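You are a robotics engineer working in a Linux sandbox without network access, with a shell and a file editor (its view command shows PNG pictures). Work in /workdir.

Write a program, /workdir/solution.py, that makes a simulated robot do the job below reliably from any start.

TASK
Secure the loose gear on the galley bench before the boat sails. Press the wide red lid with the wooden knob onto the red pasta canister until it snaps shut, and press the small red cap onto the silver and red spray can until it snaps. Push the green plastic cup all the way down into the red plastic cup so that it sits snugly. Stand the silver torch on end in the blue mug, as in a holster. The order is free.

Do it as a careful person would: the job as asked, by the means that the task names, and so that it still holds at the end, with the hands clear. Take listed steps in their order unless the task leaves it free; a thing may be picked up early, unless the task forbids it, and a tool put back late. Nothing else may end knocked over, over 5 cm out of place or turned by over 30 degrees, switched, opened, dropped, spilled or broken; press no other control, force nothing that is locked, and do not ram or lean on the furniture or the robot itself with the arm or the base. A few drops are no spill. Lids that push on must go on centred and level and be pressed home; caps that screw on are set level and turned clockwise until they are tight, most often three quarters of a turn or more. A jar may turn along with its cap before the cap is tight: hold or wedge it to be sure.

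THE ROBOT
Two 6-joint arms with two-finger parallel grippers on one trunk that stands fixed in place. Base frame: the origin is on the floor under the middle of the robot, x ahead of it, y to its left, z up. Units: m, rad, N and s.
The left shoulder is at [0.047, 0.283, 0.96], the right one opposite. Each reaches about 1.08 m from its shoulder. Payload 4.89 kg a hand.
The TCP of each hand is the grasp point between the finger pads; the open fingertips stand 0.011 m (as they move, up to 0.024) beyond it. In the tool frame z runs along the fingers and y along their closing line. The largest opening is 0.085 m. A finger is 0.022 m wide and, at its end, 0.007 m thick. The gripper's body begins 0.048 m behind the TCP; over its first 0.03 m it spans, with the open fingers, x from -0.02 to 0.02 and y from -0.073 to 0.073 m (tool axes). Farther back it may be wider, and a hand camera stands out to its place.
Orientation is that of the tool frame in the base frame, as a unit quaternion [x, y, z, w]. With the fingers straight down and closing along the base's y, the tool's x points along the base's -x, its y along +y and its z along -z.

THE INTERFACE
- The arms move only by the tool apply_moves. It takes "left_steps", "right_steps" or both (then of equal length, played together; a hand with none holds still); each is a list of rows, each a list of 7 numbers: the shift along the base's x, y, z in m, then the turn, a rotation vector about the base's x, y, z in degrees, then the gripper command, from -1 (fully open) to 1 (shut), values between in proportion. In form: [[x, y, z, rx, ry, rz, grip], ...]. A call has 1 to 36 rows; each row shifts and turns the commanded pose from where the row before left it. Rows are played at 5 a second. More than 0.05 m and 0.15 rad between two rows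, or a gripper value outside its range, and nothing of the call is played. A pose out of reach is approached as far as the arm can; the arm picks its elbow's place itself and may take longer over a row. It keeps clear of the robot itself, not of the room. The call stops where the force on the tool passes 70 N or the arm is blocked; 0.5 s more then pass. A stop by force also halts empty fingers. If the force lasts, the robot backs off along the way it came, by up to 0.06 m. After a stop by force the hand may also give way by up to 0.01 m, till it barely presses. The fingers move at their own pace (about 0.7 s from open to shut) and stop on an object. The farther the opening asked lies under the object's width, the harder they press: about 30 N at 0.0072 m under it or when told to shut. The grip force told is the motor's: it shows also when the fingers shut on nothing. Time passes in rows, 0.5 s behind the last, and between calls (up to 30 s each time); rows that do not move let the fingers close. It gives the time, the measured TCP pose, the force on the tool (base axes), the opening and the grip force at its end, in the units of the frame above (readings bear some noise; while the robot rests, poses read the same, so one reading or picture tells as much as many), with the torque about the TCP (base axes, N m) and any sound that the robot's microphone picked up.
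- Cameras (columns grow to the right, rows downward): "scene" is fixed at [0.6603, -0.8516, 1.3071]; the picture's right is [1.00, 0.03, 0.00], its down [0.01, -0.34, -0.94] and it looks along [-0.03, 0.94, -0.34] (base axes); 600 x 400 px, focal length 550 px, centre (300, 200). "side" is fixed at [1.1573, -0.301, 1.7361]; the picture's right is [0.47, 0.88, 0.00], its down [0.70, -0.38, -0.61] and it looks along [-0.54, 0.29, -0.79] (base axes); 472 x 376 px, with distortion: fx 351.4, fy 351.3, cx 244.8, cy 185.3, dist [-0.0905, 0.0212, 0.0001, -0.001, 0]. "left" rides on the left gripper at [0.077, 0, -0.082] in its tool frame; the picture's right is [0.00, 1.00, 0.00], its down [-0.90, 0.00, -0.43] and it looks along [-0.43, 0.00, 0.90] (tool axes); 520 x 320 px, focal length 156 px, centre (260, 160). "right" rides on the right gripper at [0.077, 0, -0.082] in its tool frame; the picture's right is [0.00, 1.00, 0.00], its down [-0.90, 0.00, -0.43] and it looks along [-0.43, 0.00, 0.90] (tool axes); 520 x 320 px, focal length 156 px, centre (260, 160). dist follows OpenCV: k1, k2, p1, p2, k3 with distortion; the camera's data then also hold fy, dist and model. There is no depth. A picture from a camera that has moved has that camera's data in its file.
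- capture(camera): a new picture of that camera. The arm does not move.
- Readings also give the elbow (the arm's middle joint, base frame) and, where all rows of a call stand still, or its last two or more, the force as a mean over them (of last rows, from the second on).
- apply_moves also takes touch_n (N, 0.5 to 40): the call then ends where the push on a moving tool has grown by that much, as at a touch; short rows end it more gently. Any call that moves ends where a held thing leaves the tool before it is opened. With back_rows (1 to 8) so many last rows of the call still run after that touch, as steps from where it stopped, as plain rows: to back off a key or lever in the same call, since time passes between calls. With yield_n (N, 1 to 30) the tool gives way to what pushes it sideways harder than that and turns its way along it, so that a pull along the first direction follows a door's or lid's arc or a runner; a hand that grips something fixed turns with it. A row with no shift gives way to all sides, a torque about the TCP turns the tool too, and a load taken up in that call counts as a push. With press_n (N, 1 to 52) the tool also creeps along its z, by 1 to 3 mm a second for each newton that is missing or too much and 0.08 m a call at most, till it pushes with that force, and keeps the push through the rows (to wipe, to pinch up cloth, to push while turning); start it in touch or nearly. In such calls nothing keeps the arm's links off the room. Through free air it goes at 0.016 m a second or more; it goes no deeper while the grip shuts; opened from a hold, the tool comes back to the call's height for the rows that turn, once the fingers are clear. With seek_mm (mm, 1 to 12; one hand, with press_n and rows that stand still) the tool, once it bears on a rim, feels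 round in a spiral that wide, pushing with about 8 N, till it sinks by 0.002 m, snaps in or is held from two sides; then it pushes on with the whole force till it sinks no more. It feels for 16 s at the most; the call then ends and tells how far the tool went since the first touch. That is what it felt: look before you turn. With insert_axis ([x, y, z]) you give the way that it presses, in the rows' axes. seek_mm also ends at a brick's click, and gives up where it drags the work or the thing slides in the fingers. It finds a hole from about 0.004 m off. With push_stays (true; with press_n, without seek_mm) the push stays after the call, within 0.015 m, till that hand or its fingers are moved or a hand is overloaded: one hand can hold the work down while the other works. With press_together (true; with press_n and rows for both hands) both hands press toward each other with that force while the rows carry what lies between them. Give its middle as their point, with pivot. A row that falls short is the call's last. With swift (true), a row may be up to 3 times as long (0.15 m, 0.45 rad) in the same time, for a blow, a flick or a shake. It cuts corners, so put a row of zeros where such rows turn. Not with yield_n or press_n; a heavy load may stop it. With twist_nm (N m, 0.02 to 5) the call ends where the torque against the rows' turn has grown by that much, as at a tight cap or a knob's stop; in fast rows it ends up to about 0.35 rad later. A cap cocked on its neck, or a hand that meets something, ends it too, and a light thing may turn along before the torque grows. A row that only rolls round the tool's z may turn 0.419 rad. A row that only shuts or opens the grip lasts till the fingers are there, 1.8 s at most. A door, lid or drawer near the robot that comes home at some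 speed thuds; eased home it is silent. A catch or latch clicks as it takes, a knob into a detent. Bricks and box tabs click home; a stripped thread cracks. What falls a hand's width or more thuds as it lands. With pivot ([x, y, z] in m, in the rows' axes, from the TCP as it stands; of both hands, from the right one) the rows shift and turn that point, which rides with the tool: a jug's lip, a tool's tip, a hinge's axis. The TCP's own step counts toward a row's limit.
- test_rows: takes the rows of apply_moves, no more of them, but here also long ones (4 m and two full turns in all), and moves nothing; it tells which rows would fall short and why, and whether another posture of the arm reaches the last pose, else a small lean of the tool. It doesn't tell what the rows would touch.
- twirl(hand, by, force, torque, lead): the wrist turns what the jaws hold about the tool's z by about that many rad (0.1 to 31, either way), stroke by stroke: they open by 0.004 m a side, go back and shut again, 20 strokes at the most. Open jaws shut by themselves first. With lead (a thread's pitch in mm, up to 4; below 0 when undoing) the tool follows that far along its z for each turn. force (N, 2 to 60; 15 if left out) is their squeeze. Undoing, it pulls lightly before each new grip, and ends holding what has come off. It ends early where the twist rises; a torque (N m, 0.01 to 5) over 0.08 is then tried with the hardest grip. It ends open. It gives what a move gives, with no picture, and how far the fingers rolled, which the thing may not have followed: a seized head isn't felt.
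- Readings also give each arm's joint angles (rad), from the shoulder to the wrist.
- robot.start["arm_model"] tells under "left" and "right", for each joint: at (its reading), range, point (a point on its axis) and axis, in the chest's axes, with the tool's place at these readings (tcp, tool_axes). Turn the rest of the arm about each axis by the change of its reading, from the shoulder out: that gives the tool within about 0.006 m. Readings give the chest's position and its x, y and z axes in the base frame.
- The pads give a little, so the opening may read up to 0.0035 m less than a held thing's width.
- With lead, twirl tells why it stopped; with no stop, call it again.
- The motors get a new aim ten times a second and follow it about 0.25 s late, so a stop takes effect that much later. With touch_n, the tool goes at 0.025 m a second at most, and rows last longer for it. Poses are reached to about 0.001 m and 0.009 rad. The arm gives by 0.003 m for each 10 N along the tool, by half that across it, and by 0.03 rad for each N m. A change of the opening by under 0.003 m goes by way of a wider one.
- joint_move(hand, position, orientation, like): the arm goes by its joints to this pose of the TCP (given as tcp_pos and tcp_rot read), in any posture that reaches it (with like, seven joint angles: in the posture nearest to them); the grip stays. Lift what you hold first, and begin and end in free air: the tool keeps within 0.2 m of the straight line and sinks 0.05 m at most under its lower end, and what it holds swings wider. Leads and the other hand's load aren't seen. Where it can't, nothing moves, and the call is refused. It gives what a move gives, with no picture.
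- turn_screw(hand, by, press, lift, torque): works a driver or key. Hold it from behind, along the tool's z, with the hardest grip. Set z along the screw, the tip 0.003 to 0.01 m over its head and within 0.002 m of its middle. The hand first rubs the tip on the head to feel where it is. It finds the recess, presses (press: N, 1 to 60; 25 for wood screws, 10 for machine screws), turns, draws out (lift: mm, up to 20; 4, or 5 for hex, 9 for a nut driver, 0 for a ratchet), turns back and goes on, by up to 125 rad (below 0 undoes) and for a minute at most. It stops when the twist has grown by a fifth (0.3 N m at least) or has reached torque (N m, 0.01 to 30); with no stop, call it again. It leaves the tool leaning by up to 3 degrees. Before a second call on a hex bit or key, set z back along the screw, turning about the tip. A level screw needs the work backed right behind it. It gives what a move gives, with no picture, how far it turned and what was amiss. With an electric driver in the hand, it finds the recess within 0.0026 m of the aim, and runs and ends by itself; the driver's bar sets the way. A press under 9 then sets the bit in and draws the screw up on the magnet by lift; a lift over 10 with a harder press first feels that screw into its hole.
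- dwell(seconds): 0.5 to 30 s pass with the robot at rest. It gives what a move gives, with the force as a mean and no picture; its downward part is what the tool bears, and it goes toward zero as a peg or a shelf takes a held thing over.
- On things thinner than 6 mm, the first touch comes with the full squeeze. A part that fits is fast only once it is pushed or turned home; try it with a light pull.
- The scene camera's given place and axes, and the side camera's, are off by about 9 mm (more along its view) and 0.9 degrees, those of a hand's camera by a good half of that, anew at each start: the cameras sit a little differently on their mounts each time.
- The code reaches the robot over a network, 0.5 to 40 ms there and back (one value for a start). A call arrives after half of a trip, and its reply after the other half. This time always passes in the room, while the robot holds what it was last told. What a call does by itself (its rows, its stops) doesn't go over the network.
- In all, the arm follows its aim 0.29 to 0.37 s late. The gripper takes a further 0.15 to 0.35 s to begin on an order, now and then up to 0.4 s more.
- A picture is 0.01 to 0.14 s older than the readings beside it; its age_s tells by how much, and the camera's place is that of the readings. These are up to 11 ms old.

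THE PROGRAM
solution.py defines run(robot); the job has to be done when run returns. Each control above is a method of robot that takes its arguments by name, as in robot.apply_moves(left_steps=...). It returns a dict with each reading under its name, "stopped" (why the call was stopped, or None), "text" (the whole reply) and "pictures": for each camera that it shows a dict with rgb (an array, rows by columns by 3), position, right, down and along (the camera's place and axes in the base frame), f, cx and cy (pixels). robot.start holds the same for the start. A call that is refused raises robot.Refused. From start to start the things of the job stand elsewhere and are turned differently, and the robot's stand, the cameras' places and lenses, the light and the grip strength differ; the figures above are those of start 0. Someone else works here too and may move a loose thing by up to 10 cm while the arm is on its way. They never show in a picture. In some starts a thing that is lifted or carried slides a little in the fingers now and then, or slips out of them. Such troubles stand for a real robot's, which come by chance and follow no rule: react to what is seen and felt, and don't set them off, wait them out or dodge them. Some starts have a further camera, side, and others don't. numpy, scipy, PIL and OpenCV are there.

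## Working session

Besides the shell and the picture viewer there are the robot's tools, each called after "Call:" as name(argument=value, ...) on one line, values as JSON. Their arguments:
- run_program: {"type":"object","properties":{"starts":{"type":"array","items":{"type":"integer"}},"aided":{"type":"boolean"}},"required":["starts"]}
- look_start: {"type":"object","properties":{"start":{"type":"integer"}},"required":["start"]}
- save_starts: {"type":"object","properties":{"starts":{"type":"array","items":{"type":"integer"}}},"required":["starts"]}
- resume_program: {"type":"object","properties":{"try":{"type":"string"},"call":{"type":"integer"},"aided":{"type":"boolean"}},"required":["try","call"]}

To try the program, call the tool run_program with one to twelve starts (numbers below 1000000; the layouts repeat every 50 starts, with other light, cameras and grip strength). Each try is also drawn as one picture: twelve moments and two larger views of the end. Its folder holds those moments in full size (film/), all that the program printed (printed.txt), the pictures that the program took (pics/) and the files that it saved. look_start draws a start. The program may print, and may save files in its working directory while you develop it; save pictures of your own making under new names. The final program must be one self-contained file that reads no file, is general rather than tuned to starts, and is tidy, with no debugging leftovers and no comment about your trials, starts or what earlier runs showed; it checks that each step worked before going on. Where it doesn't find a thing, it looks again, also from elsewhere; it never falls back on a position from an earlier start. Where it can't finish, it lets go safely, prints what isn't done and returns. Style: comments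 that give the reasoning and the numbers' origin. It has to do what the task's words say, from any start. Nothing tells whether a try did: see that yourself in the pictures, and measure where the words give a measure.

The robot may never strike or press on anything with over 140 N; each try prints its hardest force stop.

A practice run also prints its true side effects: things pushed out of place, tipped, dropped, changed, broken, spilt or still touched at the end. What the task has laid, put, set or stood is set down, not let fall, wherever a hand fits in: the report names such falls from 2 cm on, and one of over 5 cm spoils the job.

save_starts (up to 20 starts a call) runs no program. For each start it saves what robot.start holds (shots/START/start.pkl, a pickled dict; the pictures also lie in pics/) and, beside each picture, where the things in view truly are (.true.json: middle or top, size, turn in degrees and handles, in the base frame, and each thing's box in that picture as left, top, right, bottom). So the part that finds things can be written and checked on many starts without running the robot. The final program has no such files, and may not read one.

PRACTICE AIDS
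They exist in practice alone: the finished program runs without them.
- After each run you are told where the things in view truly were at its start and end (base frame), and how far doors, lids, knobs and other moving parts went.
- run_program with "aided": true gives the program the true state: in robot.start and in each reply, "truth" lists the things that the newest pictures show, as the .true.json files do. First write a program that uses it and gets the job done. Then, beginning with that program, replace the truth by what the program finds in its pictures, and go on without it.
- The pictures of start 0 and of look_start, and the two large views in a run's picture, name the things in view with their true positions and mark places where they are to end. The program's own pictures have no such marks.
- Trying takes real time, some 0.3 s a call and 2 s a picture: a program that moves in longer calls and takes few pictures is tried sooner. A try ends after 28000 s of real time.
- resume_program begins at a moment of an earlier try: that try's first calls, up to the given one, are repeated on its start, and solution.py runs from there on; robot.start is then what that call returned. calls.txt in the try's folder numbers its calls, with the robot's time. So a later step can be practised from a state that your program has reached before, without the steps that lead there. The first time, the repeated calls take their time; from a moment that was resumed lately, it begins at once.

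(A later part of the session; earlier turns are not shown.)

```bash
cd /workdir; wc -l src/*.py; cat src/70_cloth.py; cat src/80_run.py
```

```text
   53 src/00_head.py
  128 src/10_things.py
  401 src/20_vision.py
  202 src/30_arm.py
  140 src/40_plan.py
  214 src/50_bench.py
  333 src/60_galley.py
  221 src/70_cloth.py
   10 src/80_run.py
 1702 total
# ---------------------------------------------------------------- the dish cloth
#
# The cloth can catch on the foot of a cup that stands on it, and come up with it.  It then holds
# fast against a straight pull, but peels off when it is drawn up along the wall.  That would swing
# a cup held across its rim, so meanwhile it is held by its wall, with the palm just over the rim.

BY_WALL = replace(JOBS[-1], hold=0.058, width=0.005, opening=0.02)
# The cup in the tool frame: with its wall between the open fingers, and once they have set that sloping wall upright.
WALL_GRASP = Thing(GREEN_CUP, np.array([0, -0.032, BY_WALL.hold]), -UP)
WALL_HOLD = Thing(GREEN_CUP, np.array([0, -0.026, 0.055]), unit(np.array([0, -0.077, -1])))
# Poses of a right hand with the cup.  At the first, the cloth and both hands are over the bench and
# above the capped can; at the second, it is out of the other arm's way.
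PEELING, ASIDE = np.array([0.6, -0.28, 1.35, np.radians(105), 0]), np.array([0.56, -0.52, 1.3, np.pi / 2, 0])
HANGING = Thing(HEAP, np.array([0, 0, 0.14]), -UP)        # a cloth that is stuck at the palm, in the tool frame
# Where to pinch the hanging cloth: how far below the cup's foot, and how far beyond its axis.  The
# shallow ones come first, as cloth that reaches the palm can get stuck between the finger links.
PINCHES = [(0.11, -0.02), (0.09, -0.01), (0.11, -0.005), (0.08, 0.0), (0.11, 0.01), (0.09, 0.025), (0.06, 0.01)]


def pinched(arm):
    """Whether the shut fingers have cloth between them: one layer reads 0.0013 m, none under 0.0004."""
    return arm.opening > 0.0008


class ClothCare(Galley):
    """The same work, with care for a dish cloth that comes up with the green cup."""

    def __init__(self, robot):
        super().__init__(robot)
        self.caught = False           # whether the cloth hangs on the cup
        self.heap = None              # once it has been disturbed: where it was left
        self.pinches = list(PINCHES)  # those that are left to try

    @property
    def near_arm(self):
        return self.arms[int(self.cloth[1] < 0)]

    def take(self, job, arm, grasp):
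        """A cup that brings the cloth along goes straight back, before that folds up under it."""
        super().take(job, arm, grasp)
        cup = Thing(job.kind, np.append(arm.load.foot[:2], BENCH), UP)
        on_cloth = self.cloth is not None and self.heap is None and np.linalg.norm(cup.foot - self.cloth) < 0.12
        if job.kind is GREEN_CUP and on_cloth and not cloth_stayed(cup.foot, self.views[job.kind], [self.look(arm)]):
            self.caught, self.heap = True, self.cloth
        if self.caught and self.pinches:
            if arm.load.upright and self.wall_grasp(cup) is not None:
                self.lower(job, arm, cup)
            raise Trouble("the dish cloth has caught on the green cup")

    def do(self, job):
        if self.caught and self.pinches:
            self.take_by_wall(job)
        if self.holder and self.holder.width == BY_WALL.width:
            self.free_cup(self.holder)
        return super().do(job)

    def resting_places(self, kind, near):
        """A cup keeps clear of the freed cloth, and of the place that this is to go back to."""
        taken = [self.cloth, self.heap] if kind is GREEN_CUP and self.heap is not None and not self.caught else []
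        return (rest for rest in super().resting_places(kind, near)
                if all(np.linalg.norm(rest.foot - place) > 0.15 for place in taken))

    def placing_costs(self, job, arm, held, goal):
        """A hand that holds the cup by its wall is partly inside it, and needn't keep clear of it."""
        if held is arm.held and arm.width == BY_WALL.width:
            return sum(self.costs(arm, raised(placings(held, goal), lift)) for lift in (0, 0.06))
        return super().placing_costs(job, arm, held, goal)

    def let_go(self, job, arm, thing):
        """Let go of, the cup's wall slopes again: the outer finger must make way for its rim."""
        if arm.width == BY_WALL.width:
            job = BY_WALL
            arm.set_opening(job.opening)
            arm.move(arm.pose + np.append(0.006 * arm.tool[:, 1], [0, 0]))
        super().let_go(job, arm, thing)

    def wall_grasp(self, cup):
        """The easiest pose with the standing cup's wall between the near arm's fingers, or None."""
        others = [thing for thing in self.things.values() if thing.kind is not GREEN_CUP]
        poses = placings(WALL_GRASP, Thing(GREEN_CUP, cup.foot, UP))
        costs = sum(strain(self.near_arm.hand, raised(poses, lift), BY_WALL.opening, others, self.clutter)
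                    for lift in (0, 0.07, 0.14))
        costs += sum(np.linalg.norm((poses - failed)[:, :3], axis=1) < 0.02 for failed in self.failed)
        return poses[costs.argmin()] if cup.upright and np.isfinite(costs.min()) else None

    def take_by_wall(self, job):
        """Where the cup doesn't stand right for that, the usual grasp first brings it to a better place."""
        arm = self.holder
        if arm and arm.width != BY_WALL.width:
            for rest in self.resting_places(GREEN_CUP, arm.load.foot):
                if self.wall_grasp(rest) is not None and self.best_placing(job, arm, rest) is not None:
                    self.set_down(job, arm, rest)
                    break
        if not self.holder and self.locate(GREEN_CUP):
            arm, grasp = self.near_arm, self.wall_grasp(self.things[GREEN_CUP])
            if grasp is not None:
                self.close_on(BY_WALL, arm, grasp)
                arm.held = WALL_HOLD

    def free_cup(self, arm):
        """Has the other hand peel the cloth off and lay it down, then stands the cup where both arms reach it."""
        helper, stuck = self.other(arm), False
        if self.caught and self.pinches:
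            self.travel(arm, for_hand(arm.hand, PEELING))
        while self.caught and self.pinches:
            self.measure_load(arm, self.look(arm))
            if self.peel(helper, arm.load.foot, *self.pinches.pop(0)):
                self.caught = False
                arm.follow(arm.path([for_hand(arm.hand, ASIDE)]))
                stuck = not self.lay_cloth(helper)
        try:
            if stuck:
                helper.held = HANGING
                self.travel(helper, for_hand(helper.hand, ASIDE))
            self.put_back(BY_WALL, arm, near=np.array([0.7, 0, BENCH]))
            if stuck:
                self.free_hand(helper)
        finally:
            helper.held = None

    def free_hand(self, arm):
        """Has the other hand peel off a cloth that is stuck in this one, as off the cup."""
        self.travel(arm, for_hand(arm.hand, PEELING))
        if any(self.peel(self.other(arm), arm.load.foot + 0.1 * UP, *pinch) for pinch in PINCHES):
            arm.held = None
            self.lay_cloth(self.other(arm))

    def peel(self, arm, foot, down, beyond):
        """Pinches the cloth below the cup's foot and draws it up; gives whether it came off in the fingers."""
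        yaw = self.other(arm).pose[3] + np.pi

        def beside(out, up):
            """The hand faces the cup.  Below it, it points down a little, which keeps the wrist up."""
            return np.array([*(foot - out * level(yaw) + up * UP), yaw, np.radians(70 + 20 * ramp(up, -0.06, 0))])

        def draw_out():
            """Gives whether the cloth came taut."""
            return arm.follow(arm.path([beside(0.2, arm.tcp[2] - foot[2])]), touch_n=4) is not None

        touching = 0.052              # the foot's radius and the fingertips' reach
        arm.set_opening(FULL_OPENING)
        self.travel(arm, beside(0.16, -down))
        with suppress(Trouble):
            arm.move(beside(-beyond, -down), guard=8)
            arm.set_opening(0)
            if pinched(arm):
                arm.move(beside(0.6 * down, -0.06), beside(max(0.8 * down, 0.07), -0.005), guard=40)
                draw_out()
                # The cloth swings round the foot's edge, and then takes some 0.13 m and 30 N to peel off.
                length = (foot - arm.tcp) @ level(yaw) - touching
                rising = [beside(np.interp(up, (0.17, 0.3), (0.085, 0.13)), up)       # clear of the other hand
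                          for up in (0.85 * length, 0.17, length + 0.16)]
                arm.move(beside(max(touching + 0.65 * length, 0.085), 0.6 * length), *rising, guard=40)
                # The hand then ends farther from the foot than the cloth is long.
                if not draw_out() and pinched(arm):
                    return True
        arm.set_opening(FULL_OPENING)
        arm.move(beside(0.2, arm.tcp[2] - foot[2]))
        return False

    def low_over(self, arm, place):
        """The easiest pose for pinching the cloth or laying it down at a place, with steep fingers, or None."""
        poses = np.array([(*(place + 0.04 * UP), yaw, lean) for yaw, lean in product(YAWS, LEANS) if abs(lean) < 0.55])
        costs = sum(self.costs(arm, raised(poses, lift), 0.06) for lift in (0, 0.08, 0.16))
        costs += 3 * poses[:, 4] ** 2 - 0.1 * np.cos(poses[:, 3] - arm.pose[3])
        return poses[costs.argmin()] if np.isfinite(costs.min()) else None

    def lay_cloth(self, arm):
        """Lays the pinched cloth where it lay, or as near there as this arm gets; gives whether the hand is rid of it."""
        for place in chain([self.cloth], (rest.foot for rest in self.resting_places(HEAP, self.cloth))):
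            pose = self.low_over(arm, place)
            if pose is not None and self.go(arm, highest(arm.hand, pose, arm.tcp[2])):
                self.heap = place
                arm.push(arm.tcp[2] - pose[2], 3, 0.01)
                break
        arm.set_opening(0.06)
        self.rise(arm, arm.safe_height)
        arm.set_opening(0)
        stuck = pinched(arm)
        arm.set_opening(0.06)
        return not stuck

    def find_heap(self, arm):
        """Seeks the cloth round where it was left, and then on the whole bench."""
        views = self.look_at(arm, Thing(HEAP, self.heap, UP), BENCH + 0.26, [(0, 0.2), (-1.5, 0.2), (1.5, 0.2)], 2)
        place = cloth_place(views, self.heap[:2] - 0.25, self.heap[:2] + 0.25, self.clutter) if views else None
        return cloth_place(self.look_all_round(), *WHOLE_BENCH, self.clutter) if place is None else place

    def tidy_cloth(self):
        """Shifts the cloth till its middle looks within 0.015 m of where it was, or at last 0.035; gives whether so."""
        arm = self.near_arm
        for near_enough in (0.015, 0.015, 0.02, 0.025, 0.035, 0.035):
            with suppress(Trouble, self.robot.Refused):
                arm.set_opening(0.06)
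                self.rise(arm, arm.safe_height)
                place = self.find_heap(arm)
                if place is not None and np.linalg.norm(place - self.cloth) < near_enough:
                    return True
                # Still caught on the cup, it would pull that over.
                cup = self.things.get(GREEN_CUP)
                if place is None or self.caught and (cup is None or cup.distance(place) < 0.15):
                    return False
                self.heap = place
                for picker in (arm, self.other(arm)):
                    pose = self.low_over(picker, place)
                    if pose is not None and self.go(picker, raised(pose, 0.08)):
                        self.shift_cloth(picker)
                        break
        return False

    def shift_cloth(self, arm):
        """Pinches up the heap below the hand, and takes it toward its old place."""
        arm.set_opening(0.06)
        arm.push(0.12, 3, 0.004)
        self.rise(arm, arm.tcp[2] + 0.007)                # the fingertips reach farther as they shut
        arm.set_opening(0)
        self.rise(arm, BENCH + 0.08)
        if pinched(arm):
            self.lay_cloth(arm)


def run(robot):
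    galley = ClothCare(robot)
    for job in JOBS:
        if not galley.finish(job):
            print(f"Not done: {job.text}.")
    if galley.heap is not None and not galley.tidy_cloth():
        print("Not done: put the dish cloth, which came up with the green cup, back in its place.")
    for arm in galley.arms:
        with suppress(Trouble, robot.Refused):            # the hands touch nothing already
            galley.rise(arm, arm.safe_height)
```

Call:
run_program(starts=[200,212,222,237,242,249], aided=true)

```text
start 200: the program ran to its end; ended at 769 s after 326 calls; force stops 0; side effects: dish cloth was pushed out of place; picture: runs/073_start200/film.png
truly, at the start (base frame, m): canister middle [0.853, -0.199, 0.927], turned -9.0 degrees; penetrating oil can middle [0.6, 0.385, 0.941], turned -158.0 degrees; plastic cup middle [0.903, 0.277, 0.911], turned 22.0 degrees; spare beaker top [0.833, 0.044, 0.864], turned 85.0 degrees; torch middle [0.666, 0.154, 0.882], turned -22.0 degrees; mug blue top [0.601, -0.149, 0.864], turned 108.0 degrees; enamel mug middle [0.596, -0.135, 0.9], turned 108.0 degrees; lid middle [0.69, -0.36, 0.882], turned -90.0 degrees; lid middle [0.71, 0.38, 0.883], turned -90.0 degrees
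truly, at the end (base frame, m): canister middle [0.853, -0.199, 0.927], turned -9.0 degrees; penetrating oil can middle [0.599, 0.385, 0.941], turned -158.0 degrees; plastic cup middle [0.833, 0.043, 0.954], turned 171.0 degrees; spare beaker top [0.833, 0.043, 0.864], turned 85.0 degrees; torch middle [0.599, -0.148, 0.946], turned -51.0 degrees; mug blue top [0.601, -0.149, 0.864], turned 108.0 degrees; enamel mug middle [0.596, -0.135, 0.9], turned 108.0 degrees; lid middle [0.853, -0.199, 1.003], turned 175.0 degrees; lid middle [0.599, 0.385, 1.013], turned -94.0 degrees; plastic cup middle [0.833, 0.043, 0.91], turned 85.0 degrees
truly, parts that move: top drawer unit drawer slides from 0 (shut) to 475 (open) mm: 0 at the start, 0 to 0 on the way, 0 at the end; spray bottle trigger turns from 0 (shut) to 20 (open) degrees: -0 at the start, -0 to -0 on the way, -0 at the end; kitchen scale tare button slides from 0 (shut) to 2 (open) mm: -0 at the start, -0 to -0 on the way, -0 at the end
Beginning again: the right hand lost its hold.
Beginning again: the right hand lost its hold.
Beginning again: the dish cloth has caught on the green cup.
Not done: put the dish cloth, which came up with the green cup, back in its place.

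start 212: the program ran to its end; ended at 555 s after 236 calls; force stops 0; side effects: dish cloth was pushed out of place; picture: runs/073_start212/film.png
truly, at the start (base frame, m): canister middle [0.953, -0.273, 0.927], turned -114.0 degrees; penetrating oil can middle [0.763, 0.211, 0.941], turned -7.0 degrees; plastic cup middle [0.904, 0.285, 0.911], turned 71.0 degrees; spare beaker top [0.803, -0.181, 0.864], turned -177.0 degrees; torch middle [0.63, 0.166, 0.882], turned 103.0 degrees; mug blue top [0.657, -0.112, 0.864], turned 16.0 degrees
truly, at the end (base frame, m): canister middle [0.953, -0.273, 0.927], turned -114.0 degrees; penetrating oil can middle [0.763, 0.211, 0.941], turned -7.0 degrees; plastic cup middle [0.804, -0.181, 0.955], turned -161.0 degrees; spare beaker top [0.804, -0.181, 0.864], turned -178.0 degrees; torch middle [0.653, -0.108, 0.946], turned -61.0 degrees; mug blue top [0.657, -0.112, 0.864], turned 16.0 degrees; enamel mug middle [0.671, -0.108, 0.9], turned 16.0 degrees; plastic cup middle [0.804, -0.181, 0.91], turned -178.0 degrees; lid middle [0.953, -0.273, 1.003], turned -80.0 degrees
truly, parts that move: top drawer unit drawer slides from 0 (shut) to 475 (open) mm: 0 at the start, 0 to 0 on the way, 0 at the end; spray bottle trigger turns from 0 (shut) to 20 (open) degrees: -0 at the start, -0 to -0 on the way, -0 at the end; kitchen scale tare button slides from 0 (shut) to 2 (open) mm: -0 at the start, -0 to -0 on the way, -0 at the end; pan locker door turns from 0 (shut) to 108 (open) degrees: 0 at the start, 0 to 0 on the way, 0 at the end
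Beginning again: the dish cloth has caught on the green cup.
Not done: put the dish cloth, which came up with the green cup, back in its place.

start 222: the program ran to its end; ended at 479 s after 199 calls; force stops 0; side effects: none; picture: runs/073_start222/film.png
truly, at the start (base frame, m): canister middle [0.778, -0.293, 0.927], turned 26.0 degrees; penetrating oil can middle [0.505, 0.248, 0.941], turned 33.0 degrees; plastic cup middle [0.84, 0.209, 0.911], turned -51.0 degrees; spare beaker top [0.73, -0.13, 0.864], turned 49.0 degrees; torch middle [0.536, -0.026, 0.882], turned 40.0 degrees; mug blue top [0.498, -0.24, 0.864], turned -106.0 degrees; lid middle [0.61, 0.33, 0.883], turned -90.0 degrees; enamel mug middle [0.494, -0.255, 0.9], turned -106.0 degrees; dish cloth middle [0.84, 0.181, 0.862]; plastic cup middle [0.73, -0.13, 0.91], turned 49.0 degrees; dish brush middle [0.735, 0.47, 0.88], turned -88.0 degrees
truly, at the end (base frame, m): canister middle [0.778, -0.293, 0.927], turned 26.0 degrees; penetrating oil can middle [0.506, 0.249, 0.941], turned 33.0 degrees; plastic cup middle [0.73, -0.13, 0.956], turned 166.0 degrees; spare beaker top [0.73, -0.13, 0.864], turned 49.0 degrees; torch middle [0.498, -0.238, 0.946], turned -61.0 degrees; mug blue top [0.498, -0.24, 0.864], turned -106.0 degrees; lid middle [0.506, 0.249, 1.013], turned -100.0 degrees; dish cloth middle [0.827, 0.194, 0.873]; dish brush middle [0.735, 0.47, 0.88], turned -88.0 degrees; dish rack middle [0.985, 0.465, 0.923], turned 0.0 degrees; top drawer unit drawer middle [0.689, 0.405, 0.743], slid to 0.0 (shut 0.0, open 0.475); plastic cup middle [0.73, -0.13, 0.91], turned 49.0 degrees; side plate middle [1.087, 0.19, 0.87], turned -90.0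 degrees
truly, parts that move: top drawer unit drawer slides from 0 (shut) to 475 (open) mm: 0 at the start, 0 to 0 on the way, 0 at the end; spray bottle trigger turns from 0 (shut) to 20 (open) degrees: -0 at the start, -0 to -0 on the way, -0 at the end; kitchen scale tare button slides from 0 (shut) to 2 (open) mm: -0 at the start, -0 to -0 on the way, -0 at the end
Beginning again: the dish cloth has caught on the green cup.

start 237: the program ran to its end; ended at 529 s after 230 calls; force stops 0; side effects: none; picture: runs/073_start237/film.png
truly, at the start (base frame, m): canister middle [0.734, -0.27, 0.927], turned 46.0 degrees; penetrating oil can middle [0.701, 0.018, 0.941], turned -75.0 degrees; plastic cup middle [0.788, 0.23, 0.911], turned 99.0 degrees; spare beaker top [0.741, -0.136, 0.864], turned -176.0 degrees; torch middle [0.528, 0.126, 0.882], turned -8.0 degrees; mug blue top [0.561, -0.218, 0.864], turned -127.0 degrees; enamel mug middle [0.552, -0.23, 0.9], turned -127.0 degrees; lid middle [0.59, -0.41, 0.882], turned -90.0 degrees; lid middle [0.61, 0.33, 0.883], turned -90.0 degrees; plastic cup middle [0.741, -0.136, 0.91], turned -176.0 degrees
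truly, at the end (base frame, m): canister middle [0.734, -0.27, 0.927], turned 46.0 degrees; penetrating oil can middle [0.701, 0.018, 0.941], turned -75.0 degrees; plastic cup middle [0.742, -0.136, 0.955], turned -140.0 degrees; spare beaker top [0.742, -0.136, 0.864], turned -176.0 degrees; torch middle [0.56, -0.221, 0.946], turned 109.0 degrees; mug blue top [0.561, -0.218, 0.864], turned -127.0 degrees; lid middle [0.734, -0.27, 1.003], turned -80.0 degrees; enamel mug middle [0.552, -0.23, 0.9], turned -127.0 degrees; lid middle [0.701, 0.018, 1.013], turned -120.0 degrees; plastic cup middle [0.742, -0.136, 0.91], turned -176.0 degrees; cereal bowl middle [0.9, -0.11, 0.894], turned -90.0 degrees
truly, parts that move: spray bottle trigger turns from 0 (shut) to 20 (open) degrees: -0 at the start, -0 to -0 on the way, -0 at the end; kitchen scale tare button slides from 0 (shut) to 2 (open) mm: -0 at the start, -0 to -0 on the way, -0 at the end
Beginning again: the dish cloth has caught on the green cup.
Not done: put the dish cloth, which came up with the green cup, back in its place.

start 242: the program ran to its end; ended at 1014 s after 407 calls; force stops 0; side effects: dish cloth was pushed out of place; picture: runs/073_start242/film.png
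truly, at the start (base frame, m): canister middle [0.879, -0.226, 0.927], turned 71.0 degrees; penetrating oil can middle [0.703, 0.252, 0.941], turned 178.0 degrees; plastic cup middle [0.841, 0.255, 0.911], turned -56.0 degrees; spare beaker top [0.798, 0.044, 0.864], turned 86.0 degrees; torch middle [0.568, 0.125, 0.882], turned -161.0 degrees; mug blue top [0.685, -0.183, 0.864], turned -23.0 degrees; lid middle [0.66, 0.38, 0.883], turned -90.0 degrees; enamel mug middle [0.699, -0.189, 0.9], turned -23.0 degrees
truly, at the end (base frame, m): canister middle [0.879, -0.226, 0.927], turned 71.0 degrees; penetrating oil can middle [0.704, 0.253, 0.941], turned 178.0 degrees; plastic cup middle [0.798, 0.045, 0.954], turned 82.0 degrees; spare beaker top [0.798, 0.045, 0.864], turned 86.0 degrees; torch middle [0.684, -0.181, 0.946], turned 9.0 degrees; mug blue top [0.685, -0.183, 0.864], turned -23.0 degrees; lid middle [0.879, -0.226, 1.003], turned -80.0 degrees; dish cloth middle [0.782, -0.338, 0.88]; enamel mug middle [0.699, -0.189, 0.9], turned -23.0 degrees; kitchen scale middle [0.89, -0.445, 0.869], turned -90.0 degrees; kitchen scale tare button middle [0.804, -0.5, 0.879], slid to -0.0 (shut 0.0, open 0.002); lid middle [0.94, -0.6, 0.919], turned 0.0 degrees; funnel middle [1.065, -0.23, 0.922], turned -90.0 degrees; food box middle [0.94, -0.6, 0.89], turned 0.0 degrees; cereal bowl middle [0.95, -0.06, 0.894], turned -90.0 degrees; flask cup middle [1.19, -0.23, 1.092], turned -90.0 degrees
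truly, parts that move: top drawer unit drawer slides from 0 (shut) to 475 (open) mm: 0 at the start, 0 to 0 on the way, 0 at the end; spray bottle trigger turns from 0 (shut) to 20 (open) degrees: -0 at the start, -0 to -0 on the way, -0 at the end; kitchen scale tare button slides from 0 (shut) to 2 (open) mm: -0 at the start, -0 to -0 on the way, -0 at the end; water pump switch turns from 0 (shut) to 40 (open) degrees: 40 at the start, 40 to 40 on the way, 40 at the end
Beginning again: the dish cloth has caught on the green cup.
Not done: put the dish cloth, which came up with the green cup, back in its place.

start 249: the program ran to its end; ended at 553 s after 252 calls; force stops 0; side effects: none; picture: runs/073_start249/film.png
truly, at the start (base frame, m): canister middle [0.854, -0.254, 0.927], turned 88.0 degrees; penetrating oil can middle [0.526, 0.241, 0.941], turned -174.0 degrees; plastic cup middle [0.872, 0.239, 0.911], turned 88.0 degrees; spare beaker top [0.802, -0.135, 0.864], turned -163.0 degrees; torch middle [0.597, 0.117, 0.882], turned 164.0 degrees; mug blue top [0.559, -0.16, 0.864], turned 65.0 degrees; enamel mug middle [0.565, -0.147, 0.9], turned 65.0 degrees; lid middle [0.66, 0.38, 0.883], turned -90.0 degrees; plastic cup middle [0.802, -0.135, 0.91], turned -163.0 degrees; lid middle [0.64, -0.36, 0.882], turned -90.0 degrees
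truly, at the end (base frame, m): canister middle [0.854, -0.254, 0.927], turned 88.0 degrees; penetrating oil can middle [0.526, 0.241, 0.941], turned -174.0 degrees; plastic cup middle [0.802, -0.136, 0.954], turned -118.0 degrees; spare beaker top [0.802, -0.136, 0.864], turned -163.0 degrees; torch middle [0.555, -0.16, 0.946], turned -31.0 degrees; enamel mug middle [0.565, -0.147, 0.9], turned 65.0 degrees; lid middle [0.854, -0.254, 1.003], turned -170.0 degrees; plastic cup middle [0.802, -0.136, 0.91], turned -163.0 degrees; lid middle [0.526, 0.241, 1.013], turned -100.0 degrees
truly, parts that move: top drawer unit drawer slides from 0 (shut) to 475 (open) mm: 0 at the start, 0 to 0 on the way, 0 at the end; spray bottle trigger turns from 0 (shut) to 20 (open) degrees: -0 at the start, -0 to -0 on the way, -0 at the end; kitchen scale tare button slides from 0 (shut) to 2 (open) mm: -0 at the start, -0 to -0 on the way, -0 at the end; pan locker door turns from 0 (shut) to 108 (open) degrees: 0 at the start, 0 to 0 on the way, 0 at the end
Beginning again: the dish cloth has caught on the green cup.
Not done: put the dish cloth, which came up with the green cup, back in its place.
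```

```bash
cd /workdir; cat src/00_head.py src/10_things.py src/30_arm.py
```

```text
"""Secure the loose gear on the galley bench: two snap lids, two cups and a torch.

Every thing of the job is a solid of revolution of known profile.  The hand
cameras find the things by their outlines, and the same outlines calibrate the
cameras' mounts.  Each step then chooses a hand and a grasp that reach and keep
clear, looks again on the way in, measures the thing in the fingers, sets it
down by touch and presses it home.

Units are m, rad and N; places are in the base frame.
"""
from contextlib import suppress
from dataclasses import dataclass, replace
from itertools import chain, islice, product

import cv2
import numpy as np
from scipy import ndimage
from scipy.linalg import block_diag
from scipy.spatial.transform import Rotation

BENCH = 0.86                      # height of the bench top
FULL_OPENING = 0.085
UP = np.array([0.0, 0.0, 1.0])
HANDS = ("left", "right")


def unit(v):
    return v / np.maximum(np.linalg.norm(v, axis=-1, keepdims=True), 1e-9)


def dot(a, b):
    return np.sum(a * b, axis=-1)


def ramp(x, low, high):
    """0 below low, 1 above high and linear between."""
    return np.clip((x - low) / (high - low), 0.0, 1.0)


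def turn(rotation_vector):
    return Rotation.from_rotvec(rotation_vector).as_matrix()


def level(angle):
    """The horizontal direction at this angle from the base's x."""
    angle = np.asarray(angle, float)
    return np.stack([np.cos(angle), np.sin(angle), np.zeros_like(angle)], axis=-1)


def bearing(v):
    return np.arctan2(v[1], v[0])


# ---------------------------------------------------------------- the things

class Kind:
    """A solid of revolution.  All its measures are given in mm and kept in m.

    The profile lists (height, radius) from the foot up.  The outline borders on the colour
    up to the height painted.  creases are the profile's corners that show as a line whenever
    they face the camera.  A handle stands out that far, on any side.
    """

    def __init__(self, name, profile, colour, painted=1000, creases=(), handle=0):
        self.name, self.colour, self.creases = name, colour, creases
        self.painted, self.handle = painted / 1000, handle / 1000
        self.z, self.r = np.array(profile, float).T / 1000
        self.height, self.radius = self.z[-1], self.r.max()
        # Outward normals (axial, radial) of the foot, each band of the wall and the top.
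        walls = unit(np.c_[-np.diff(self.r), np.diff(self.z)])
        self.normals = np.vstack([[-1, 0], walls, [1, 0]])


# The profiles are the things' own measures, as their outlines give them from close by.
CUP_PROFILE = [(0, 26), (4, 28.7), (100, 36.4)]
CANISTER = Kind("pasta canister", [(0, 51), (2, 52.8), (135, 52.5)], "red", painted=134, creases=(2,))
LID = Kind("canister lid", [(0, 54.7), (14, 54.8), (19, 50), (26, 5), (32, 5), (35, 9.5), (39, 10.5), (43, 7)],
           "red", painted=20)
CAN = Kind("spray can", [(0, 32), (125.5, 31.9), (138, 26.6), (146, 16), (150, 15.7), (150.1, 8), (161, 7.7)],
           "silver", painted=0, creases=(1, 4))
CAP = Kind("spray can cap", [(0, 31.7), (41, 31.8), (46, 28)], "red")
RED_CUP = Kind("red cup", CUP_PROFILE, "red", creases=(2,))
GREEN_CUP = Kind("green cup", CUP_PROFILE, "green", creases=(2,))
MUG = Kind("blue mug", [(0, 37), (5, 40), (78, 42.4)], "blue", painted=77, creases=(2,), handle=33)
TORCH = Kind("torch", [(0, 21.5), (40, 21.5), (62, 14), (166, 14)], "silver", painted=0)
HEAP = Kind("dish cloth", [(0, 60), (40, 60)], "blue")            # the room it takes once it has been lifted


@dataclass
class Thing:
    kind: Kind
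    foot: np.ndarray      # middle of the foot (of the torch: of its lens)
    axis: np.ndarray      # unit vector from the foot to the top

    def at(self, height):
        return self.foot + height * self.axis

    @property
    def middle(self):
        return self.at(self.kind.height / 2)

    @property
    def upright(self):
        return self.axis[2] > 0.9

    def moved(self, rotation, shift):
        """The same thing after x -> rotation @ x + shift."""
        return Thing(self.kind, rotation @ self.foot + shift, rotation @ self.axis)

    def distance(self, points, with_handle=False):
        """Distance of points from the surface, negative inside; hollows count as solid."""
        offset = points - self.foot
        z = offset @ self.axis
        radial = np.sqrt(np.maximum(dot(offset, offset) - z * z, 0.0))
        beside = radial - np.interp(z, self.kind.z, self.kind.r) - with_handle * self.kind.handle
        beyond = np.maximum(-z, z - self.kind.height)
        return np.hypot(np.maximum(beside, 0), np.maximum(beyond, 0)) + np.minimum(np.maximum(beside, beyond), 0)

    def surface(self):
        """Rings of points on the wall, at most 0.03 apart."""
        heights = np.linspace(0, self.kind.height, 2 + int(self.kind.height / 0.03))
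        ring = level(np.arange(12) * np.pi / 6) @ Rotation.align_vectors([self.axis], [UP])[0].as_matrix().T
        return np.vstack([self.at(h) + np.interp(h, self.kind.z, self.kind.r) * ring for h in heights])


def laid(kind, place, yaw):
    """A thing on its side with its middle over the place and its top toward the yaw."""
    # It rests on the line that touches its profile on both sides of its middle.
    slopes = np.linspace(-0.15, 0.15, 61)
    heights = np.max(kind.r - slopes[:, None] * (kind.z - kind.height / 2), axis=1)
    axis = unit(level(yaw) + slopes[heights.argmin()] * UP)
    return Thing(kind, np.append(place[:2], BENCH + heights.min()) - kind.height / 2 * axis, axis)


def outline(kind, feet, axes, eye, gap):
    """The outlines that an eye sees of many placements of a kind, a point about every gap.

    Gives, for each point: the placement's index, the point's height on the thing, the point,
    and the outward normal of the plane through the eye and the outline there.
    """
    to_eye = eye - feet
    above = dot(to_eye, axes)[:, None]
    toward = to_eye - above * axes
    away = np.maximum(np.linalg.norm(toward, axis=1), 1e-6)[:, None]
    toward = toward / away
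    parts = []      # height, radius, angle from the eye's side, tangent (axial, radial, round), shown

    # A corner of the profile is on the outline where only one of its two faces is seen.
    # Tangents run counterclockwise as the eye sees them.
    for i, (z, r) in enumerate(zip(kind.z, kind.r)):
        lower, upper = kind.normals[i], kind.normals[i + 1]
        if lower[1] * upper[0] - lower[0] * upper[1] < 0:
            continue                                     # a groove hides behind its faces
        count = max(4, int(2 * np.pi * r / gap))
        phi = (np.arange(count) + 0.5) * 2 * np.pi / count
        sees_lower, sees_upper = (n[1] * (away * np.cos(phi) - r) + n[0] * (above - z) > 0 for n in (lower, upper))
        shown = (sees_lower != sees_upper) | (sees_lower & (i in kind.creases))
        parts.append((z, r, phi, 0.0, 0.0, np.where(sees_lower, -1.0, 1.0), shown))
    # A band of the wall is on the outline along the two lines where the sight grazes it.
    for i, (nz, nr) in enumerate(kind.normals[1:-1]):
        dz, dr = kind.z[i + 1] - kind.z[i], kind.r[i + 1] - kind.r[i]
        count = int(round(dz / gap))
        share = (np.arange(count) + 0.5) / max(count, 1)
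        cosine = (kind.r[i] - nz * (above - kind.z[i]) / nr) / away
        for side in (1, -1):
            parts.append((kind.z[i] + share * dz, kind.r[i] + share * dr, side * np.arccos(np.clip(cosine, -1, 1)),
                          side * dz, side * dr, 0.0, np.abs(cosine) < 1))
    *columns, shown = (np.concatenate(c, axis=1) for c in zip(*(np.broadcast_arrays(*p) for p in parts)))
    which = np.nonzero(shown)[0]
    z, r, phi, axial, radial, around = (column[shown][:, None] for column in columns)
    axis, toward, beside = axes[which], toward[which], np.cross(axes, toward)[which]
    cos, sin = np.cos(phi), np.sin(phi)
    outward = cos * toward + sin * beside
    points = feet[which] + z * axis + r * outward
    tangents = axial * axis + radial * outward + around * (cos * beside - sin * toward)
    normals = np.cross(unit(points - eye), unit(tangents))
    # A line that runs along the sight is short in the picture, so its points are thinned out.
    kept = np.arange(len(points)) * 0.618 % 1 < 2 * np.linalg.norm(normals, axis=1)
    return which[kept], z[kept, 0], points[kept], normals[kept]


# ---------------------------------------------------------------- the arms
#
# The fingers always close along a level line, so a pose is (x, y, z, yaw, lean): the fingers
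# point down, leaning toward the yaw, and the camera rides on the side away from the yaw.

class Trouble(Exception):
    """A step did not go as planned, and has to be begun again from a fresh look."""


class Touch(Trouble):
    """A guarded move met something."""


def tool_axes(poses):
    yaw, lean = poses[..., 3], poses[..., 4, None]
    along, closing = level(yaw) * np.sin(lean) - UP * np.cos(lean), level(yaw + np.pi / 2)
    return np.stack([np.cross(closing, along), closing, along], axis=-1)


def raised(poses, height):
    return poses + np.multiply.outer(height, [0, 0, 1, 0, 0])


def between(start, end, shares):
    return start + np.multiply.outer(shares, end - start)


def posture(hand, poses):
    """The elbow-up posture for each pose: joint angles (NaN out of reach), and points of wrist and forearm.

    The lengths are those of robot.start["arm_model"].  The left arm mirrors the right one.
    """
    mirror = np.array([1, -1 if hand == "left" else 1, 1])
    base, upper, fore, offset = np.array([0.06, -0.42, 0.96]), 0.425, 0.392, 0.134
    tool = tool_axes(poses) * mirror[:, None]
    x, z = tool[..., 0], tool[..., 2]
    wrist = poses[:, :3] * mirror - 0.242 * z - base
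    with np.errstate(invalid="ignore"):
        swing = np.arctan2(wrist[:, 1], wrist[:, 0]) - np.arcsin(offset / np.hypot(wrist[:, 0], wrist[:, 1]))
        ahead, side = level(swing), level(swing + np.pi / 2)
        link = unit(np.cross(z, side))
        knuckle = wrist - 0.1 * link
        out, up = dot(knuckle, ahead), knuckle[:, 2]
        elbow = np.arccos((out ** 2 + up ** 2 - upper ** 2 - fore ** 2) / (2 * upper * fore))
    shoulder = np.arctan2(out, up) - np.arctan2(fore * np.sin(elbow), upper + fore * np.cos(elbow))
    pitch = (shoulder + elbow + np.arctan2(link[:, 2], dot(link, ahead)) + 1.3) % (2 * np.pi) - 1.3
    roll = np.arctan2(-dot(x, np.cross(z, link)), -dot(x, link))
    angles = np.c_[swing, shoulder, elbow, pitch, np.arccos(dot(z, side)), roll]
    bend, end = upper * (np.sin(shoulder)[:, None] * ahead + np.cos(shoulder)[:, None] * UP), knuckle - offset * side
    points = np.stack([wrist, knuckle, (knuckle + end) / 2, *between(end, bend, [0, 0.16, 0.32, 0.5])], axis=1)
    return angles, np.nan_to_num((points + base) * mirror)


# The joints' ranges, less 0.15 rad; the elbow and the wrist's middle joint keep off their dead points.
JOINT_RANGES = np.array([(-2.8, 2.8), (-1.5, 1.8), (0.25, 2.7), (-1.0, 4.6), (0.35, 2.8), (-2.9, 2.9)])
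WRIST_RADIUS = 0.062
# The hand as balls (x, y, z, radius) in the tool frame: links, palm, body, camera and its rod.
HAND_BALLS = np.array([(0, 0.053, -0.058, 0.022), (0, -0.053, -0.058, 0.022), (0, 0.035, -0.088, 0.026),
                       (0, -0.035, -0.088, 0.026), (0, 0, -0.075, 0.025), (0, 0, -0.12, 0.042), (0, 0, -0.18, 0.045),
                       (0.083, 0, -0.094, 0.026), (0.05, 0, -0.12, 0.022), (-0.038, 0, -0.105, 0.024)])


def finger_balls(opening):
    tip = finger_reach(opening)
    return np.array([(0, side * (opening / 2 + out), tip - back, radius) for side in (1, -1)
                     for out, back, radius in ((0.003, 0.01, 0.011), (0.008, 0.028, 0.013), (0.014, 0.046, 0.017))])


class Arm:
    """One arm with its camera and what it holds."""

    def __init__(self, robot, hand):
        self.robot, self.hand = robot, hand
        self.reading = robot.start
        self.grip = -1.0
        self.held = None              # the thing in the fingers, in the tool frame
        self.width = 0.0              # how wide it is where they hold it
        self.heard = ""               # the sounds since this was last cleared
        self.camera = Camera(robot.start["pictures"][hand], self.tcp, self.tool)

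    def read(self, name):
        return np.array(self.reading[f"{self.hand}_{name}"], float)

    @property
    def tcp(self):
        return self.read("tcp_pos")

    @property
    def tool(self):
        return Rotation.from_quat(self.read("tcp_rot")).as_matrix()

    @property
    def opening(self):
        return float(np.clip(self.read("gripper_width"), 0, FULL_OPENING))

    @property
    def pose(self):
        tool = self.tool
        yaw = bearing(tool[:, 1]) - np.pi / 2
        return np.array([*self.tcp, yaw, np.arctan2(tool[:, 2] @ level(yaw), -tool[2, 2])])

    @property
    def load(self):
        """The held thing in the base frame."""
        return self.held.moved(self.tool, self.tcp)

    @property
    def emptied(self):
        """Whether the load has left the fingers: they no longer stand at its width."""
        return abs(self.opening - self.width) > min(0.012, 0.6 * self.width)

    @property
    def safe_height(self):
        """The TCP's height at which the hand and its load clear the capped can, the tallest thing."""
        hang = self.tcp[2] - self.load.surface()[:, 2].min() if self.held else 0.0
        return BENCH + 0.21 + max(hang, 0.05)

    def hold(self, thing):
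        self.held = thing.moved(self.tool.T, -self.tool.T @ self.tcp)

    def clasp(self, thing, width):
        """Shuts the fingers on a thing; gives whether they stopped at its width, and so hold it."""
        self.set_opening(0)
        if abs(self.opening - width) > min(0.006, 0.6 * width):
            return False
        # The fingers have drawn it into their middle plane.
        self.hold(thing)
        self.held, self.width = Thing(thing.kind, self.held.foot * [1, 0, 1], unit(self.held.axis * [1, 0, 1])), width
        return True

    def send(self, rows, **options):
        """Plays rows of (shift, turn); gives why they were stopped, or None."""
        steps = [[*map(float, row), self.grip] for row in rows]
        self.reading = self.robot.apply_moves(**{f"{self.hand}_steps": steps}, **options)
        self.heard += str(self.reading.get("heard", ""))
        return self.reading["stopped"]

    def follow(self, poses, **options):
        """Goes from the measured pose through these, one to a row; gives why it was stopped, or None."""
        places = np.vstack([self.tcp, poses[:, :3]])
        tools = Rotation.from_matrix(np.concatenate([self.tool[None], tool_axes(poses)]))
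        rows = np.c_[np.diff(places, axis=0), (tools[1:] * tools[:-1].inv()).as_rotvec(degrees=True)]
        for first in range(0, len(rows), 36):
            stopped = self.send(rows[first:first + 36], **options)
            if stopped:
                return stopped
        return None

    def path(self, corners):
        """Poses along straight legs through the corners.  Each leg is eased, so that it ends true."""
        start = self.pose
        start[3] += 2 * np.pi * np.round((corners[0][3] - start[3]) / (2 * np.pi))
        legs = []
        for end in corners:
            # The fastest row stays within four fifths of a row's limits, 0.05 m and 0.15 rad.
            size = max(np.linalg.norm((end - start)[:3]) / 0.04, np.linalg.norm((end - start)[3:]) / 0.11)
            speeds = np.ones(2 + int(np.ceil(size)))
            for k, share in ((1, 0.67), (0, 0.33)):
                speeds[k] = speeds[-1 - k] = share
            if size > 0.01:
                legs.append(between(start, end, np.cumsum(speeds) / speeds.sum()))
            start = end
        return np.vstack(legs + [start])

    def move(self, *corners, guard=None):
        """Goes through the corners.  With a guard (N) it goes slowly, and a touch is trouble."""
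        for _ in range(3):
            stopped = self.follow(self.path(corners), **({"touch_n": guard} if guard else {}))
            if stopped and "left the tool" in stopped and self.held is None:
                continue                      # said of a thing that has only been pressed
            if stopped and "left the tool" in stopped:
                raise Trouble(f"the {self.hand} hand lost its hold")
            if stopped:
                raise (Touch if guard else Trouble)(f"the {self.hand} arm was stopped: {stopped}")
            break
        if np.linalg.norm(self.tcp - corners[-1][:3]) > 0.015:
            raise Trouble(f"the {self.hand} arm fell short")

    def settle(self, pose):
        """Takes out the last millimetres."""
        for _ in range(3):
            if np.linalg.norm(self.tcp - pose[:3]) > 0.0007:
                self.move(pose, guard=4)

    def push(self, depth, force, step):
        """Goes straight down by steps till the push has grown by the force; gives whether it met anything."""
        count = int(np.clip(np.ceil(depth / step), 1, 36))
        stopped = self.send([(0, 0, -depth / count, 0, 0, 0)] * count, touch_n=force)
        if stopped and "left the tool" in stopped:
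            raise Trouble(f"the {self.hand} hand lost its hold")
        # A weak grip slides before it gives the whole force.
        return bool(stopped) or self.read("wrist_force")[2] > 4

    def seek(self):
        """Feels round on a rim, 5 mm wide, till the load sinks."""
        self.send(np.zeros((5, 6)), press_n=12, seek_mm=5, insert_axis=[0, 0, -1])

    def set_opening(self, opening):
        self.grip = float(np.clip(1 - 2 * opening / FULL_OPENING, -1, 1))
        self.send(np.zeros((1, 6)))           # such a row lasts till the fingers are there
```

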